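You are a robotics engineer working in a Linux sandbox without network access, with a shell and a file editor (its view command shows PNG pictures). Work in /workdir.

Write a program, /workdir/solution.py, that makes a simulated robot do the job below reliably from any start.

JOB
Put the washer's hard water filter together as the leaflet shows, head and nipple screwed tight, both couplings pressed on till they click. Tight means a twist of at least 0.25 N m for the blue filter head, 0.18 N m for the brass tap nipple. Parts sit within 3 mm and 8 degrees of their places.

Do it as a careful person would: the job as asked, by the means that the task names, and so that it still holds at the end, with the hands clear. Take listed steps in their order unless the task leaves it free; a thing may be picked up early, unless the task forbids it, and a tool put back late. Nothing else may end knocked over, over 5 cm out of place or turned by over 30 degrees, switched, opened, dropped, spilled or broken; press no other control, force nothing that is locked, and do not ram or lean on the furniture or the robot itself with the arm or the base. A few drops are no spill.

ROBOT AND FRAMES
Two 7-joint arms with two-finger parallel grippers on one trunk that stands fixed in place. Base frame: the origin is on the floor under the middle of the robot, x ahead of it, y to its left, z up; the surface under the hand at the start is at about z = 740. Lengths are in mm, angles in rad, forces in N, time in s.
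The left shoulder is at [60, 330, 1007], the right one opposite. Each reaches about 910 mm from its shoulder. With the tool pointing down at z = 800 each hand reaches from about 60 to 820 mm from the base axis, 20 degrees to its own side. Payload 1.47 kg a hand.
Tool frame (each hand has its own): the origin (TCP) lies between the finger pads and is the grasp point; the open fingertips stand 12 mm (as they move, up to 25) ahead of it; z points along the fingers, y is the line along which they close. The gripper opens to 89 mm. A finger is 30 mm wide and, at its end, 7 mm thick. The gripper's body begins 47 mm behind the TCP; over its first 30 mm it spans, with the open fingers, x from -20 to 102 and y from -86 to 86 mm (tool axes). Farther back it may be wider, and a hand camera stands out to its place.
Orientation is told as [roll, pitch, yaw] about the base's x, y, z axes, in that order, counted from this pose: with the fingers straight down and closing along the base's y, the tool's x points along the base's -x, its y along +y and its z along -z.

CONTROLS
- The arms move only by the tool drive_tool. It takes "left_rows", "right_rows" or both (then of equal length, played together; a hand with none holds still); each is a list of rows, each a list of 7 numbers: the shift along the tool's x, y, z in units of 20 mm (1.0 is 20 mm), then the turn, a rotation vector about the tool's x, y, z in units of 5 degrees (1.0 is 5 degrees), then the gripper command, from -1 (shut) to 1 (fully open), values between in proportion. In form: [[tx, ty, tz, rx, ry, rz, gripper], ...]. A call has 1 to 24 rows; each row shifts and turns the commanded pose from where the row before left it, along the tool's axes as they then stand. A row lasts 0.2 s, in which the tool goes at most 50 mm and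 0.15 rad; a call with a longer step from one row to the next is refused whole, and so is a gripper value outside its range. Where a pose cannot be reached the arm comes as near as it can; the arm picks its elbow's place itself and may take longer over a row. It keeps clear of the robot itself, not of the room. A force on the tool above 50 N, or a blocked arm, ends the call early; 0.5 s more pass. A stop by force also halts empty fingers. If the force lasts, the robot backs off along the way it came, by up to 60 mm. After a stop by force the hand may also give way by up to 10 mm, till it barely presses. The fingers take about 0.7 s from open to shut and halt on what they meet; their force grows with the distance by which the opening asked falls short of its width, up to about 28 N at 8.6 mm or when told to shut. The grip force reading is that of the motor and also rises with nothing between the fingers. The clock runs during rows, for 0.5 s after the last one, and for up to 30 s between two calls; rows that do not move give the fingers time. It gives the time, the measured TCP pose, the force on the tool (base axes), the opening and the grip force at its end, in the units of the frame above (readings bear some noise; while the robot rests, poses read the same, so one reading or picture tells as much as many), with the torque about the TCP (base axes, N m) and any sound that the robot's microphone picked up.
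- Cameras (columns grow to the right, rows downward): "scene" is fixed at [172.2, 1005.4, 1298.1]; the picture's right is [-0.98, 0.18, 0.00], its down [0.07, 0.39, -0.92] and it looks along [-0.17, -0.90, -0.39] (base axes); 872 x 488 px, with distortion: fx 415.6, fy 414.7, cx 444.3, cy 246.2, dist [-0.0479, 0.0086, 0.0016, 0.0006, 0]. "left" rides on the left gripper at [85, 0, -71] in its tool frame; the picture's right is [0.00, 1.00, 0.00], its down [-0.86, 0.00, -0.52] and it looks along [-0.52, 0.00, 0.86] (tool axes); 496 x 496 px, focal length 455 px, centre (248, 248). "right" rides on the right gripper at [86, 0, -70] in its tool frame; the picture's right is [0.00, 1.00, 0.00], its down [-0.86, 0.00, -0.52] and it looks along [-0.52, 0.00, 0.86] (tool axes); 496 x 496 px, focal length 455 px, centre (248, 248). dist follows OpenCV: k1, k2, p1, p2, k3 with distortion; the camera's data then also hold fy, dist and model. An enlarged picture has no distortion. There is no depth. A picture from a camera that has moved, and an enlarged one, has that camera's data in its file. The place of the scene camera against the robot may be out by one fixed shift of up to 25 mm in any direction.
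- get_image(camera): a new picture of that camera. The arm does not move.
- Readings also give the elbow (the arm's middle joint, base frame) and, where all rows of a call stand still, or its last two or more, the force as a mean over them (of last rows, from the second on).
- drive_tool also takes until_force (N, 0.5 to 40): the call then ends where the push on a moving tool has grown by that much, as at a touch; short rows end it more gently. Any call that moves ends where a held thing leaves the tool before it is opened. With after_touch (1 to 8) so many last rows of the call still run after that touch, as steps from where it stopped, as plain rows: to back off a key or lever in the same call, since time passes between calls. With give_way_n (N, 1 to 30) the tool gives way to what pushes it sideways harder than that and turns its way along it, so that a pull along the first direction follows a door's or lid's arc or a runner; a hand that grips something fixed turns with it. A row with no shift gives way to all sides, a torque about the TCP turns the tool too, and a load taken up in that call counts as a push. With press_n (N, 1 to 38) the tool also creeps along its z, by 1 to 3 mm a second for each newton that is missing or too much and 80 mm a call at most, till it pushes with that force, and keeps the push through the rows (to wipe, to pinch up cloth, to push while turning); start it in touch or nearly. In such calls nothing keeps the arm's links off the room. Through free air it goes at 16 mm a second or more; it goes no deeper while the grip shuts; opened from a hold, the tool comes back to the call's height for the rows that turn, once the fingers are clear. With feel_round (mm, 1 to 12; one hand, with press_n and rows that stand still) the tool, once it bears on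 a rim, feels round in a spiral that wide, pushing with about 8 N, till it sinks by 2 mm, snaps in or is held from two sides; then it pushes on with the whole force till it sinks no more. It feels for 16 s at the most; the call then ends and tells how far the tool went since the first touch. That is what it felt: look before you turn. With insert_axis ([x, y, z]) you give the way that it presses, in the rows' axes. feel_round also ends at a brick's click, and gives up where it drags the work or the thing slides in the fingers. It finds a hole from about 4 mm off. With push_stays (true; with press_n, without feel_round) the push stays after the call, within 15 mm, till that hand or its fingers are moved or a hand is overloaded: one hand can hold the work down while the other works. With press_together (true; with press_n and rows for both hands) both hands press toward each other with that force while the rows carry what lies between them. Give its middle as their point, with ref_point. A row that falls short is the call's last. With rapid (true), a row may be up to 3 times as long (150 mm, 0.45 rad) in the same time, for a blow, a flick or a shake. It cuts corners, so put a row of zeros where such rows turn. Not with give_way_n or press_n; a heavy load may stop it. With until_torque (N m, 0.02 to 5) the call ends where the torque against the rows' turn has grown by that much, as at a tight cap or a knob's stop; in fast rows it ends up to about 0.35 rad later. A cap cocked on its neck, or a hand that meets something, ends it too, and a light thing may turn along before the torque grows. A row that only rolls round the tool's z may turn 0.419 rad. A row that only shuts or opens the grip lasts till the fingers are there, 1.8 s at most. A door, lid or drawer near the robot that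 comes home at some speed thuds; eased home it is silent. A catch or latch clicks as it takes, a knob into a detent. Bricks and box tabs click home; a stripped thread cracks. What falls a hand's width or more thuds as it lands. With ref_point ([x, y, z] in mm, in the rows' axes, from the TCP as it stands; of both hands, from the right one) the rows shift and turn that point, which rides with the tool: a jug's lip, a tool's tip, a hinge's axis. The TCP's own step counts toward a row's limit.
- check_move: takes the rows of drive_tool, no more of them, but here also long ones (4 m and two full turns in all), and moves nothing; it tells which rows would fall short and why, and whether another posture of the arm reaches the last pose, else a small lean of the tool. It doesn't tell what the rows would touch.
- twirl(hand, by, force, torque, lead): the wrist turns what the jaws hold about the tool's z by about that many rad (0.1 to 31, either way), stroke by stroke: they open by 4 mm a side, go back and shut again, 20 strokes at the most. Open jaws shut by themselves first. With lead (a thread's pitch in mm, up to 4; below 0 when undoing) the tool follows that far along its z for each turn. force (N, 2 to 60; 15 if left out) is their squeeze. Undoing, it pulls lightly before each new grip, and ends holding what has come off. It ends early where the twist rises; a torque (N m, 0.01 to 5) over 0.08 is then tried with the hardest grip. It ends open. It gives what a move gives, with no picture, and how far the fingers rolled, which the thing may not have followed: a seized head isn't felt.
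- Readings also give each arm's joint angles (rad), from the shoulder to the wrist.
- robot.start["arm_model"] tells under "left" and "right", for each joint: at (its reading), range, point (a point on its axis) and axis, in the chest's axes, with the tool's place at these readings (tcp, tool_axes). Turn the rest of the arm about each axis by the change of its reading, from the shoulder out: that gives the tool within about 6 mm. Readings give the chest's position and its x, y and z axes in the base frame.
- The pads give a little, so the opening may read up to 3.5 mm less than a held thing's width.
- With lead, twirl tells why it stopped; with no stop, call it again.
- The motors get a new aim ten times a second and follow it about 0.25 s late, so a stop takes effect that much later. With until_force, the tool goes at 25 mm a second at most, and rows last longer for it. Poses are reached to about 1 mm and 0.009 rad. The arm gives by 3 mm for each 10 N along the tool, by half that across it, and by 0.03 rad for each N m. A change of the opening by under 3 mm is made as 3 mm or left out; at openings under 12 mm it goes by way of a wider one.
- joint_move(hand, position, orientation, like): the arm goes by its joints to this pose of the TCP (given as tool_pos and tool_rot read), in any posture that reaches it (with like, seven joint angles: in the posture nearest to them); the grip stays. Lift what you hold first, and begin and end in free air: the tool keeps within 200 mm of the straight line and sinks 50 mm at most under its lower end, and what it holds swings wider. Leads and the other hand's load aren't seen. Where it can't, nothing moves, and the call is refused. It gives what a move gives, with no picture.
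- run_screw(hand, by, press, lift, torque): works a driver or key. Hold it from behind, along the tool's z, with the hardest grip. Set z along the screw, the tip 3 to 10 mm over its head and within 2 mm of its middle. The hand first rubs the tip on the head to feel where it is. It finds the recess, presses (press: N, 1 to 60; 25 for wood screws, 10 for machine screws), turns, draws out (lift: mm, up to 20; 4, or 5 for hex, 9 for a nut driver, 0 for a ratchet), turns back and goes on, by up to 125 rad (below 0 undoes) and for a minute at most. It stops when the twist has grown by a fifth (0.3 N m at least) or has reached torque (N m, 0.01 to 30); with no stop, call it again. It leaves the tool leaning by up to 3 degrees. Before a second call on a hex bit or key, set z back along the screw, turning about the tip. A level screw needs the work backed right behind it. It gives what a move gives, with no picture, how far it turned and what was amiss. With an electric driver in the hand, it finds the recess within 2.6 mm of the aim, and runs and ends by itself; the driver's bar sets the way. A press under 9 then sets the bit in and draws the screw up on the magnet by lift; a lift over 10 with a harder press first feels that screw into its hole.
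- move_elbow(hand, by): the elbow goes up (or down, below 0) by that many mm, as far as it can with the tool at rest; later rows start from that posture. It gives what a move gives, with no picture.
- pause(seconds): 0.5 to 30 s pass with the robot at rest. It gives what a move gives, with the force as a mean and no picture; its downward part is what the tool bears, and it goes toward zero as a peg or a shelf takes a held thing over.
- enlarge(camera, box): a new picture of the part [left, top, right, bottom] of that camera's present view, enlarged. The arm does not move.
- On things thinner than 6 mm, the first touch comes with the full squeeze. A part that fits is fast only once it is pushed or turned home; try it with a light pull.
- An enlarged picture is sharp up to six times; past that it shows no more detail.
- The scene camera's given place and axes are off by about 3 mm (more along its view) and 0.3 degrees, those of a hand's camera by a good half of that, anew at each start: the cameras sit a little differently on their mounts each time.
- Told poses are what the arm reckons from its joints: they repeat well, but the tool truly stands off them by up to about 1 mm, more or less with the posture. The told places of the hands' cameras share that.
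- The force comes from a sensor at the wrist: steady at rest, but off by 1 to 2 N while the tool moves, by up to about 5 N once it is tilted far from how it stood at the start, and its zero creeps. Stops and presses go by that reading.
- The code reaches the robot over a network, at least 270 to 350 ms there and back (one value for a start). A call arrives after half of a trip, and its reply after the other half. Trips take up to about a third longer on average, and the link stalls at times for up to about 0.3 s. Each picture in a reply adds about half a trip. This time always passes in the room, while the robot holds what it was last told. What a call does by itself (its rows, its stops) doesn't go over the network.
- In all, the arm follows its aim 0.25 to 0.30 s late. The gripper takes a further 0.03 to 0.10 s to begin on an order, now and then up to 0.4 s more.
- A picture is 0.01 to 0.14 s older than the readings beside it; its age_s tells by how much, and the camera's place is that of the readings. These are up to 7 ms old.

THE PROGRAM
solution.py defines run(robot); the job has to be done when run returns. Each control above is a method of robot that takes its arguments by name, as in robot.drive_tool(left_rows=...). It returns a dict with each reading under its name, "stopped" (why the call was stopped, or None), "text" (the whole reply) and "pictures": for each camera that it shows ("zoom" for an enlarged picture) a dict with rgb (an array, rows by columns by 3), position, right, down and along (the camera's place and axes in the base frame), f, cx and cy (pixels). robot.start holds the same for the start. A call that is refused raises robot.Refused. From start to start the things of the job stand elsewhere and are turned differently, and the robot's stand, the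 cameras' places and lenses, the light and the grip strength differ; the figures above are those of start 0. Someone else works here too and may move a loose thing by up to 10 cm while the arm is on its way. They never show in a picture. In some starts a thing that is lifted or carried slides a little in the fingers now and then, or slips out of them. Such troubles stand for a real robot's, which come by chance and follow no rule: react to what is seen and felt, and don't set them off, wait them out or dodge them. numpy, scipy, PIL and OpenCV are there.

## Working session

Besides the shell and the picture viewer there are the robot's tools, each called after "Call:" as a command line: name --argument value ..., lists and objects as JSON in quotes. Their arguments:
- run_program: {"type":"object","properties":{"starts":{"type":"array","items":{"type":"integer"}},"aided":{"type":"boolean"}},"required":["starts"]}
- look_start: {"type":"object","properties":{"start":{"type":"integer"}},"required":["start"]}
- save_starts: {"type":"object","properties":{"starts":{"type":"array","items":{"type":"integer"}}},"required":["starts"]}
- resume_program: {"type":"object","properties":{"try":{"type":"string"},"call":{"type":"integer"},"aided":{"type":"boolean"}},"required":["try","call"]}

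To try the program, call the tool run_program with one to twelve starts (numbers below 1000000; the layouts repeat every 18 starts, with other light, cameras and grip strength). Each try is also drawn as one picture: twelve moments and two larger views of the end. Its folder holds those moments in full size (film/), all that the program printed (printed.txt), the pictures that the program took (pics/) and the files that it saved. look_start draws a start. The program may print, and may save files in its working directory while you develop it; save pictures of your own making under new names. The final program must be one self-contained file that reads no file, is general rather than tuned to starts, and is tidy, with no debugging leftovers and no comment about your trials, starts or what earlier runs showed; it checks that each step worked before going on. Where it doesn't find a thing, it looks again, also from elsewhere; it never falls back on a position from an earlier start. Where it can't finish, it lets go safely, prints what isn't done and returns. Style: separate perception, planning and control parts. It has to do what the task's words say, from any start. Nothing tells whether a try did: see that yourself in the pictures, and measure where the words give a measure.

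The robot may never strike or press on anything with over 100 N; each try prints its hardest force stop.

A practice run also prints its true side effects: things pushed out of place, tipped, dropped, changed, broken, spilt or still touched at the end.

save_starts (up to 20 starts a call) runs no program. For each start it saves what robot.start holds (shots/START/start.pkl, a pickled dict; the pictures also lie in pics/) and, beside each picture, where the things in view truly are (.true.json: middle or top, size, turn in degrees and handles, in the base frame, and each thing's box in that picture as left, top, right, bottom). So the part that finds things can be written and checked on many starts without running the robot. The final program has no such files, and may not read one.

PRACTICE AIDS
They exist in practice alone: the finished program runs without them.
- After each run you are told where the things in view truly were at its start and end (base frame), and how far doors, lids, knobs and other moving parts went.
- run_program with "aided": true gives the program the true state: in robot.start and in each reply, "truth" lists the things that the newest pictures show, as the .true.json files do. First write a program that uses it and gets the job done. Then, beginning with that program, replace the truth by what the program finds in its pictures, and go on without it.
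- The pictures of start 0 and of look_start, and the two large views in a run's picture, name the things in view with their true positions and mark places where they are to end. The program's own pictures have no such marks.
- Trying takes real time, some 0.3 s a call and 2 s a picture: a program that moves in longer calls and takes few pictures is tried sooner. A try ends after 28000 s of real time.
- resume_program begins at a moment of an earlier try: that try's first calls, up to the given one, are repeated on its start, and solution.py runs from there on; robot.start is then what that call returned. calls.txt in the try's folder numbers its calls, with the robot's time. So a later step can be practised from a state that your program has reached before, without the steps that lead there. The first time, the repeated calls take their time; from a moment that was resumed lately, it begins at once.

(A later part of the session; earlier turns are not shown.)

View /tmp/a.png

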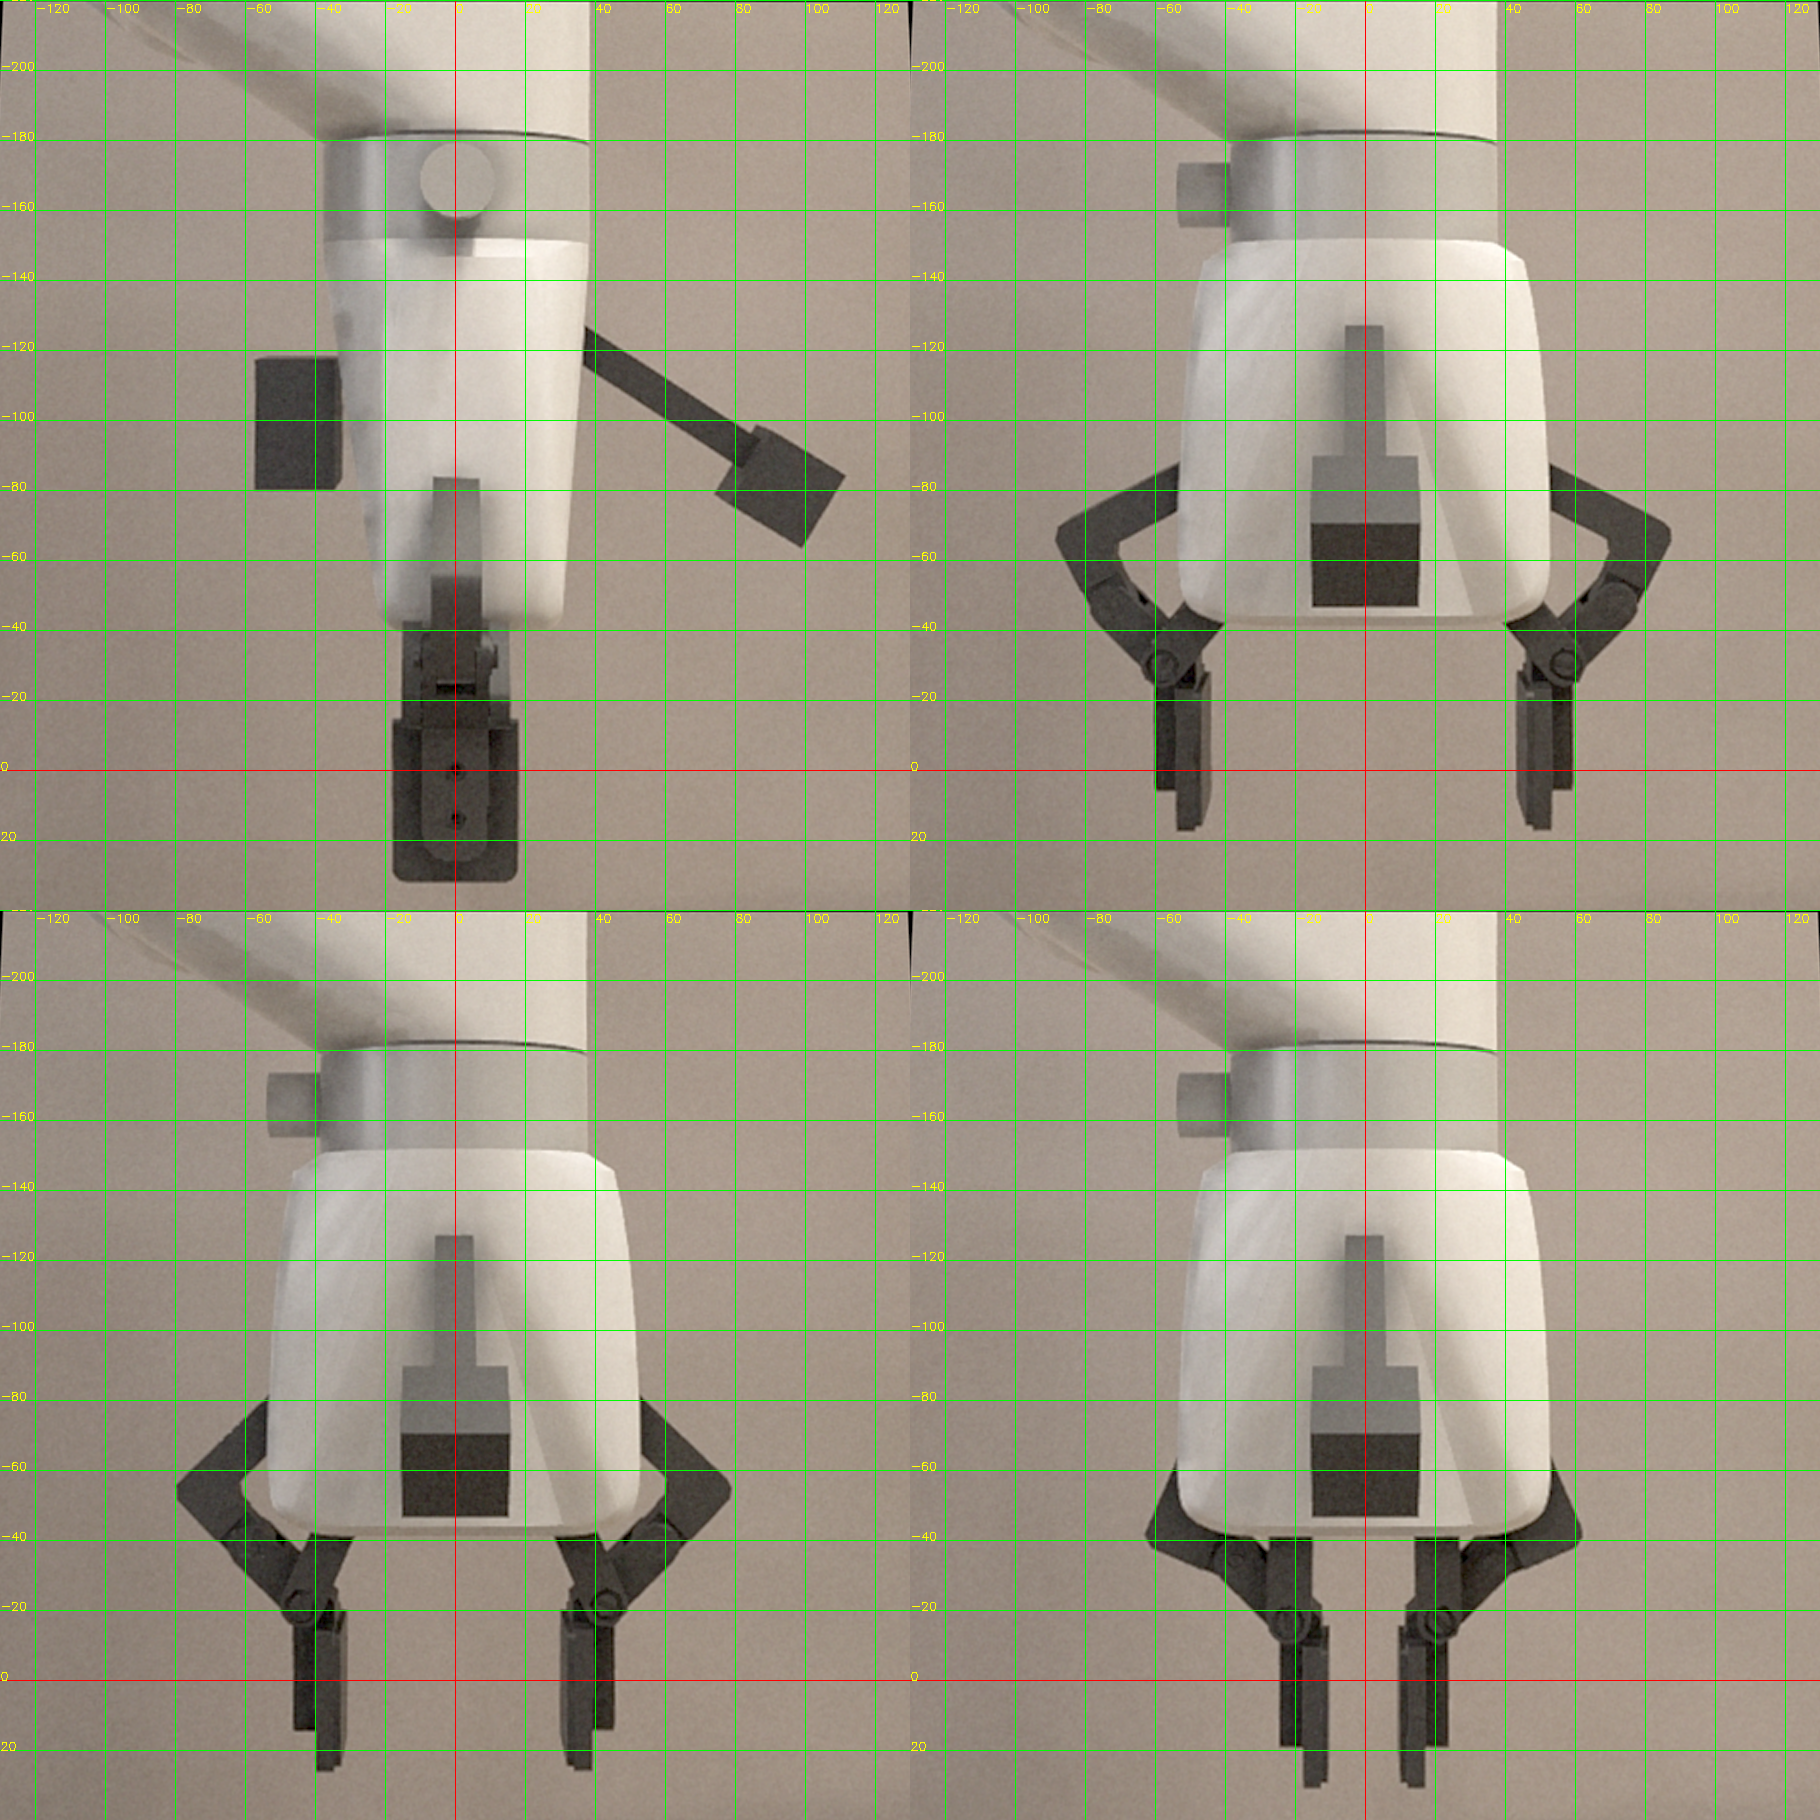

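```bash
cd /workdir; ls; ls dev runs; cat dev/base.py
```

```text
dev
pics
runs
shots
solution.py
start0
dev:
base.py
calib.py
geo0.py
mont.py
solid0.py
tri.py

runs:
002_start3
003_start3
004_start3
005_start3
006_start3
007_start3
008_start3
009_start3
010_start3
011_start3
012_start3
import numpy as np, pickle, cv2
from scipy.spatial.transform import Rotation as Rot
R0=np.diag([-1.,1.,-1.])
def rot_of(rpy): return Rot.from_euler('xyz',rpy).as_matrix()@R0
def rpy_of(R): return Rot.from_matrix(R@R0).as_euler('xyz')
def down(yaw=0,pitch=0,roll=0): return rot_of([roll,pitch,yaw])
class Arm:
    def __init__(s,robot,side,ctx):
        s.robot=robot; s.side=side; s.ctx=ctx; s.grip=1.0
    @property
    def pos(s): return np.array(s.ctx['last'][s.side+'_tool_pos'],float)
    @property
    def R(s): return rot_of(s.ctx['last'][s.side+'_tool_rot'])
    def rows(s,p,R,step=45,turn=0.14,p0=None,Ra=None):
        p0=s.pos if p0 is None else p0; Ra=s.R if Ra is None else Ra
        rv=Rot.from_matrix(Ra.T@R).as_rotvec()
        n=max(1,int(np.ceil(max(np.linalg.norm(p-p0)/step,np.linalg.norm(rv)/turn))))
        out=[];Rc=Ra
        for i in range(n):
            out.append(list(Rc.T@(p-p0)/n/20)+list(rv/n/np.radians(5))+[s.grip])
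            Rc=Rc@Rot.from_rotvec(rv/n).as_matrix()
        return [[float(v) for v in r] for r in out]
    def drive(s,rows,**k):
        for i in range(0,len(rows),24):
            r=s.robot.drive_tool(**{s.side+'_rows':rows[i:i+24]},**k)
            s.ctx['last']=r
            if r['stopped']: print('stopped',r['stopped']); break
        return r
    def go(s,p,R=None,step=45,turn=0.14,**k):
        return s.drive(s.rows(np.array(p,float),s.R if R is None else R,step,turn),**k)
    def setgrip(s,w,n=1):
        s.grip=float(np.clip(w/44.5-1,-1,1)); return s.drive([[0,0,0,0,0,0,s.grip]]*n)
def truth(r):
    t=r.get('truth')
    if isinstance(t,dict): t=t['things']
    return {x['name']:x for x in t}
def proj(pic,P):
    d=np.asarray(P,float)-pic['position']
    z=d@pic['along']
    return np.stack([pic['cx']+pic['f']*(d@pic['right'])/z, pic['cy']+pic['f']*(d@pic['down'])/z],-1)
CAMP=np.array([85.,0,-71]); CAMA=np.array([-0.518,0,0.855])
def look_pose(target,dist,yaw,elev):
    """camera looks at target from dist, heading yaw, elev = angle below horizontal"""
    R=down(yaw,elev-np.radians(58.8))
    cam=np.array(target,float)-dist*(R@CAMA)
    return cam-R@CAMP,R
def zoom_at(robot,cam,pic,P,half_mm):
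    c=proj(pic,P); d=np.linalg.norm(np.array(P)-pic['position']); h=max(pic['f']*half_mm/d,20)
    c=np.clip(c,h,496-h)
    return robot.enlarge(camera=cam,box=[float(c[0]-h),float(c[1]-h),float(c[0]+h),float(c[1]+h)])
class Kin:
    def __init__(s,m,chest):
        s.at=np.array(m['at']); s.lim=np.array(m['range']); s.pt=np.array(m['point'])+chest; s.ax=np.array(m['axis']); s.ax/=np.linalg.norm(s.ax,axis=1)[:,None]
        s.tcp=np.array(m['tcp'])+chest; s.R=Rot.from_matrix(np.array(m['tool_axes']).T).as_matrix()
    def fk(s,q):
        Rs=Rot.from_rotvec(s.ax*(np.array(q)-s.at)[:,None]).as_matrix()
        R=np.eye(3);t=np.zeros(3);P=[];A=[]
        for i in range(7):
            P.append(R@s.pt[i]+t);A.append(R@s.ax[i])
            t=t+R@(s.pt[i]-Rs[i]@s.pt[i]);R=R@Rs[i]
        return R@s.tcp+t,R@s.R,np.array(P),np.array(A)
    def ik(s,p,R,q,it=60,pull=0.3):
        q=np.array(q,float)
        for k in range(it):
            t,Rq,P,A=s.fk(q)
            e=np.r_[(p-t)/300,Rot.from_matrix(R@Rq.T).as_rotvec()]
            J=np.vstack([np.cross(A,t-P).T/300,A.T])
            Ji=J.T@np.linalg.inv(J@J.T+1e-3*np.eye(6))
            n=np.zeros(7); n[2]=-q[2]*pull*(k<it-8)
            d=Ji@e+n-Ji@(J@n)
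            q=np.clip(q+d*min(1,.4/max(1e-9,abs(d).max())),s.lim[:,0]+.02,s.lim[:,1]-.02)
        return q,np.linalg.norm(e)*300
np.set_printoptions(precision=2,suppress=True,linewidth=160)
def tip(w): return 12+np.sqrt(55**2-(35.465-(89-w)/2)**2)-42.04
class Arm2(Arm):
    def __init__(s,robot,side,ctx):
        super().__init__(robot,side,ctx)
        m=robot.start.get('arm_model') or pickle.loads(ARMM)
        s.K=Kin(m[side],np.array([0,0,1007.])); s.sg=1 if side=='right' else -1
        s.grip=float(np.clip(robot.start[side+'_opening']/44.5-1,-1,1))
    @property
    def q(s): return np.array(s.ctx['last'][s.side+'_joint angles'])
    def solve(s,p,R):
        p=np.array(p,float); w=p-246*R[:,2]; th=np.arctan2(w[1]+330*s.sg,w[0]-60)
        best=None
        for j7 in (-2,0,2):
            q,e=s.K.ik(p,R,[s.sg*th,0.2,0,1.7,0,1.2,j7])
            if best is None or e<best[1]-.5: best=(q,e)
        return best
    def heading(s,p): return np.arctan2(p[1]+330*s.sg,p[0]-60)
    def jm(s,p,R):
        q,e=s.solve(p,R); t0=s.ctx['last']['clock']
        r=s.robot.joint_move(hand=s.side,position=[float(v) for v in p],orientation=[float(v) for v in rpy_of(R)],like=[float(v) for v in q])
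        s.ctx['last']=r
        print('jm',s.side,'e',round(e,1),'dq',s.q-q,'dp',s.pos-p,'dt',round(r['clock']-t0,1),r['stopped'])
        return r
    def rep(s,tag):
        r=s.ctx['last']; extra=[l for l in r['text'].split('\n') if not l.startswith(('left_','right_','chest','clock','head pan','left joints','right joints'))]
        print(tag,r['clock'],s.pos,rpy_of(s.R),'F',r[s.side+'_wrist_force'],'T',r[s.side+'_wrist_torque'],'open',r[s.side+'_opening'],r[s.side+'_gripper_force'],extra)
    def snap(s,names=()):
        r=s.robot.get_image(camera=s.side); T=truth(r)
        for n in T:
            if any(k in n for k in names): print('   true',n,T[n]['centre'],T[n]['yaw'],T[n]['tilt'])
        return r
def bowl_axis(T):
    b=T['clear filter bowl']; y=np.radians(b['yaw']); u=np.array([np.cos(y),np.sin(y),0])
    c=np.array(b['centre']); c[2]=740
    return c-20*u,u
ARMM= b'\x80\x04\x95\xad\x06\x00\x00\x00\x00\x00\x00}\x94(\x8c\x04left\x94}\x94(\x8c\x02at\x94]\x94(G?\xde\xa6\xa0\x12Y\x9e\xd8G\xbf\xb9laR*o?G?\xa41z\xccN\xf8\x8cG?\xfe\xaer\xda\x12/\xadG?pl\xca-\xb6\x1b\xb0G?\xf5,\xf9]N\x8f\xb0G\xc0\x04\xfe($\x0bx\x03e\x8c\x05range\x94]\x94(]\x94(G\xc0\x08oD\x91)\x88\x90G@\x08oD\x91)\x88\x90e]\x94(G\xc0\x002V\xff\xc1\x15\xdfG@\x00y\xd5\xe4\xa3\x83\'e]\x94(G\xc0\x08oD\x91)\x88\x90G@\x08oD\x91)\x88\x90e]\x94(G\xbf\xaa\xce\xee\x0f<\xb3\xe5G@\tE\xbc\x01\xa3n/e]\x94(G\xc0\x08oD\x91)\x88\x90G@\x08oD\x91)\x88\x90e]\x94(G\xbf\xfa\x87i\xec,\xe4eG@\x08\xda\x80If{_e]\x94(G\xc0\x08oD\x91)\x88\x90G@\x08oD\x91)\x88\x90ee\x8c\x05point\x94]\x94(]\x94(G@N\x00\x00\x00\x00\x00\x00G@t\xa0\x00\x00\x00\x00\x00G\x00\x00\x00\x00\x00\x00\x00\x00e]\x94(G@N\x00\x00\x00\x00\x00\x00G@t\xa0\x00\x00\x00\x00\x00G\x00\x00\x00\x00\x00\x00\x00\x00e]\x94(G@A\x19\x99\x99\x99\x99\x9aG@uvfffffG@r9\x99\x99\x99\x99\x9ae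]\x94(G@S\xe6fffffG@s\xd8\x00\x00\x00\x00\x00G@r\x8c\xcc\xcc\xcc\xcc\xcde]\x94(G@x\x08\x00\x00\x00\x00\x00G@a\xf333333G@r\x00\x00\x00\x00\x00\x00e]\x94(G@x\x08\x00\x00\x00\x00\x00G@a\xf333333G@r\x00\x00\x00\x00\x00\x00e]\x94(G@|)\x99\x99\x99\x99\x9aG@Z\x80\x00\x00\x00\x00\x00G@g\xe0\x00\x00\x00\x00\x00ee\x8c\x04axis\x94]\x94(]\x94(G\x00\x00\x00\x00\x00\x00\x00\x00G\x00\x00\x00\x00\x00\x00\x00\x00G\xbf\xf0\x00\x00\x00\x00\x00\x00e]\x94(G?\xdd\x7fb\xb6\xae}VG?\xecffffffG\x00\x00\x00\x00\x00\x00\x00\x00e]\x94(G?\xb6\x87+\x02\x0cI\xbaG\xbf\xa7e\xfd\x8a\xda\xb9\xf5G\xbf\xef\xd7\xdb\xf4\x87\xfc\xb9e]\x94(G?\xdf\xb4\xa23\x9c\x0e\xbfG?\xeb\xccc\xf1A \\G?o\xf2\xe4\x8e\x8aq\xdee]\x94(G\xbf\xea\xf7e\xfd\x8a\xda\xbaG?\xde\xb0 \xc4\x9b\xa5\xe3G?\xcf\\(\xf5\xc2\x8f\\e]\x94(G?\xdf\xa7\x86\xc2&\x80\x9dG?\xeb\xcf\xaa\xcd\x9e\x83\xe4G?\x1a6\xe2\xeb\x1cC-e]\x94(G?\x1a6\xe2\xeb\x1cC-G\xbf*6\xe2\xeb\x1cC-G?\xf0\x00\x00\x00\x00\x00\x00ee\x8c\x06slides\x94]\x94(\x89\x89\x89\x89\x89\x89\x89e\x8c\x03tcp\x94]\x94(G@|)\x99\x99\x99\x99\x9aG@Z\x86fffffG@D\x99\x99\x99\x99\x99\x9ae\x8c\ttool_axes\x94]\x94(]\x94(G\xbf\xf0\x00\x00\x00\x00\x00\x00G\xbf*6\xe2\xeb\x1cC-G?\x1a6\xe2\xeb\x1cC-e]\x94(G\xbf*6\xe2\xeb\x1cC-G?\xf0\x00\x00\x00\x00\x00\x00G?*6\xe2\xeb\x1cC-e]\x94(G\xbf\x1a6\xe2\xeb\x1cC-G?*6\xe2\xeb\x1cC-G\xbf\xf0\x00\x00\x00\x00\x00\x00eeu\x8c\x05right\x94}\x94(h\x03]\x94(G\xbf\xf0*y\xbb\xad\xc0\x98G\xbf\xec\x06\xa2\xb1pO\xf4G?\xe9e+\xd3\xc3a\x13G@\x01\x9aK\xdb\xa0\xa5\'G?\xe2\x8f\x1d>\xd5\'\xe5G?\xfa\x13\x9e\xad\xd5\x90\xc1G@\x05\xf9\x13\xe8\x14P\xf0eh\x05]\x94(]\x94(G\xc0\x08oD\x91)\x88\x90G@\x08oD\x91)\x88\x90e]\x94(G\xc0\x002V\xff\xc1\x15\xdfG@\x00y\xd5\xe4\xa3\x83\'e]\x94(G\xc0\x08oD\x91)\x88\x90G@\x08oD\x91)\x88\x90e]\x94(G\xbf\xaa\xce\xee\x0f<\xb3\xe5G@\tE\xbc\x01\xa3n/e]\x94(G\xc0\x08oD\x91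)\x88\x90G@\x08oD\x91)\x88\x90e]\x94(G\xbf\xfa\x87i\xec,\xe4eG@\x08\xda\x80If{_e]\x94(G\xc0\x08oD\x91)\x88\x90G@\x08oD\x91)\x88\x90eeh\x0e]\x94(]\x94(G@N\x00\x00\x00\x00\x00\x00G\xc0t\xa0\x00\x00\x00\x00\x00G\x00\x00\x00\x00\x00\x00\x00\x00e]\x94(G@N\x00\x00\x00\x00\x00\x00G\xc0t\xa0\x00\x00\x00\x00\x00G\x00\x00\x00\x00\x00\x00\x00\x00e]\x94(G\xc0M\xcc\xcc\xcc\xcc\xcc\xcdG\xc0al\xcc\xcc\xcc\xcc\xcdG@gs33333e]\x94(G\xc0.\xcc\xcc\xcc\xcc\xcc\xcdG\xc0ap\x00\x00\x00\x00\x00G@j\xfc\xcc\xcc\xcc\xcc\xcde]\x94(G@s\x91\x99\x99\x99\x99\x9aG\xc0l\xcc\xcc\xcc\xcc\xcc\xcdG@r\xc9\x99\x99\x99\x99\x9ae]\x94(G@s\x91\x99\x99\x99\x99\x9aG\xc0l\xcc\xcc\xcc\xcc\xcc\xcdG@r\xc9\x99\x99\x99\x99\x9ae]\x94(G@w\xf1\x99\x99\x99\x99\x9aG\xc0p9\x99\x99\x99\x99\x9aG@ip\x00\x00\x00\x00\x00eeh\x17]\x94(]\x94(G\x00\x00\x00\x00\x00\x00\x00\x00G\x00\x00\x00\x00\x00\x00\x00\x00G?\xf0\x00\x00\x00\x00\x00\x00e]\x94(G?\xeb\x1a\x9f\xbev\xc8\xb4G?\xe1\x02\x0cI\xba^5G\x00\x00\x00\x00\x00\x00\x00\x00e]\x94(G\xbf\xda\x1f\xf2\xe4\x8e\x8arG?\xe4\xd1\xb7\x17X\xe2\x19G?\xe4~($\x0bx\x03e]\x94(G?\xd6{\xb2\xfe\xc5m]G?\xe8M\x01:\x92\xa3\x05G\xbf\xe1\x85\x1e\xb8Q\xeb\x85e]\x94(G?\xed|\x1b\xdaQ\x19\xceG\xbf\xd8\x96\xbb\x98\xc7\xe2\x82G?\xad\xd9\x7fb\xb6\xae}e]\x94(G?\xd8\xa23\x9c\x0e\xbe\xe0G?\xed\x897K\xc6\xa7\xf0G\xbf@bM\xd2\xf1\xa9\xfce]\x94(G\xbfJ6\xe2\xeb\x1cC-G\xbf*6\xe2\xeb\x1cC-G\xbf\xf0\x00\x00\x00\x00\x00\x00eeh ]\x94(\x89\x89\x89\x89\x89\x89\x89eh"]\x94(G@w\xf0\x00\x00\x00\x00\x00G\xc0p;33333G@J\xd9\x99\x99\x99\x99\x9aeh$]\x94(]\x94(G\xbf\xf0\x00\x00\x00\x00\x00\x00G?\x1a6\xe2\xeb\x1cC-G?J6\xe2\xeb\x1cC-e]\x94(G?\x1a6\xe2\xeb\x1cC-G?\xf0\x00\x00\x00\x00\x00\x00G\xbf*6\xe2\xeb\x1cC-e]\x94(G\xbfJ6\xe2\xeb\x1cC-G\xbf*6\xe2\xeb\x1cC-G\xbf\xf0\x00\x00\x00\x00\x00\x00eeuu.'
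```

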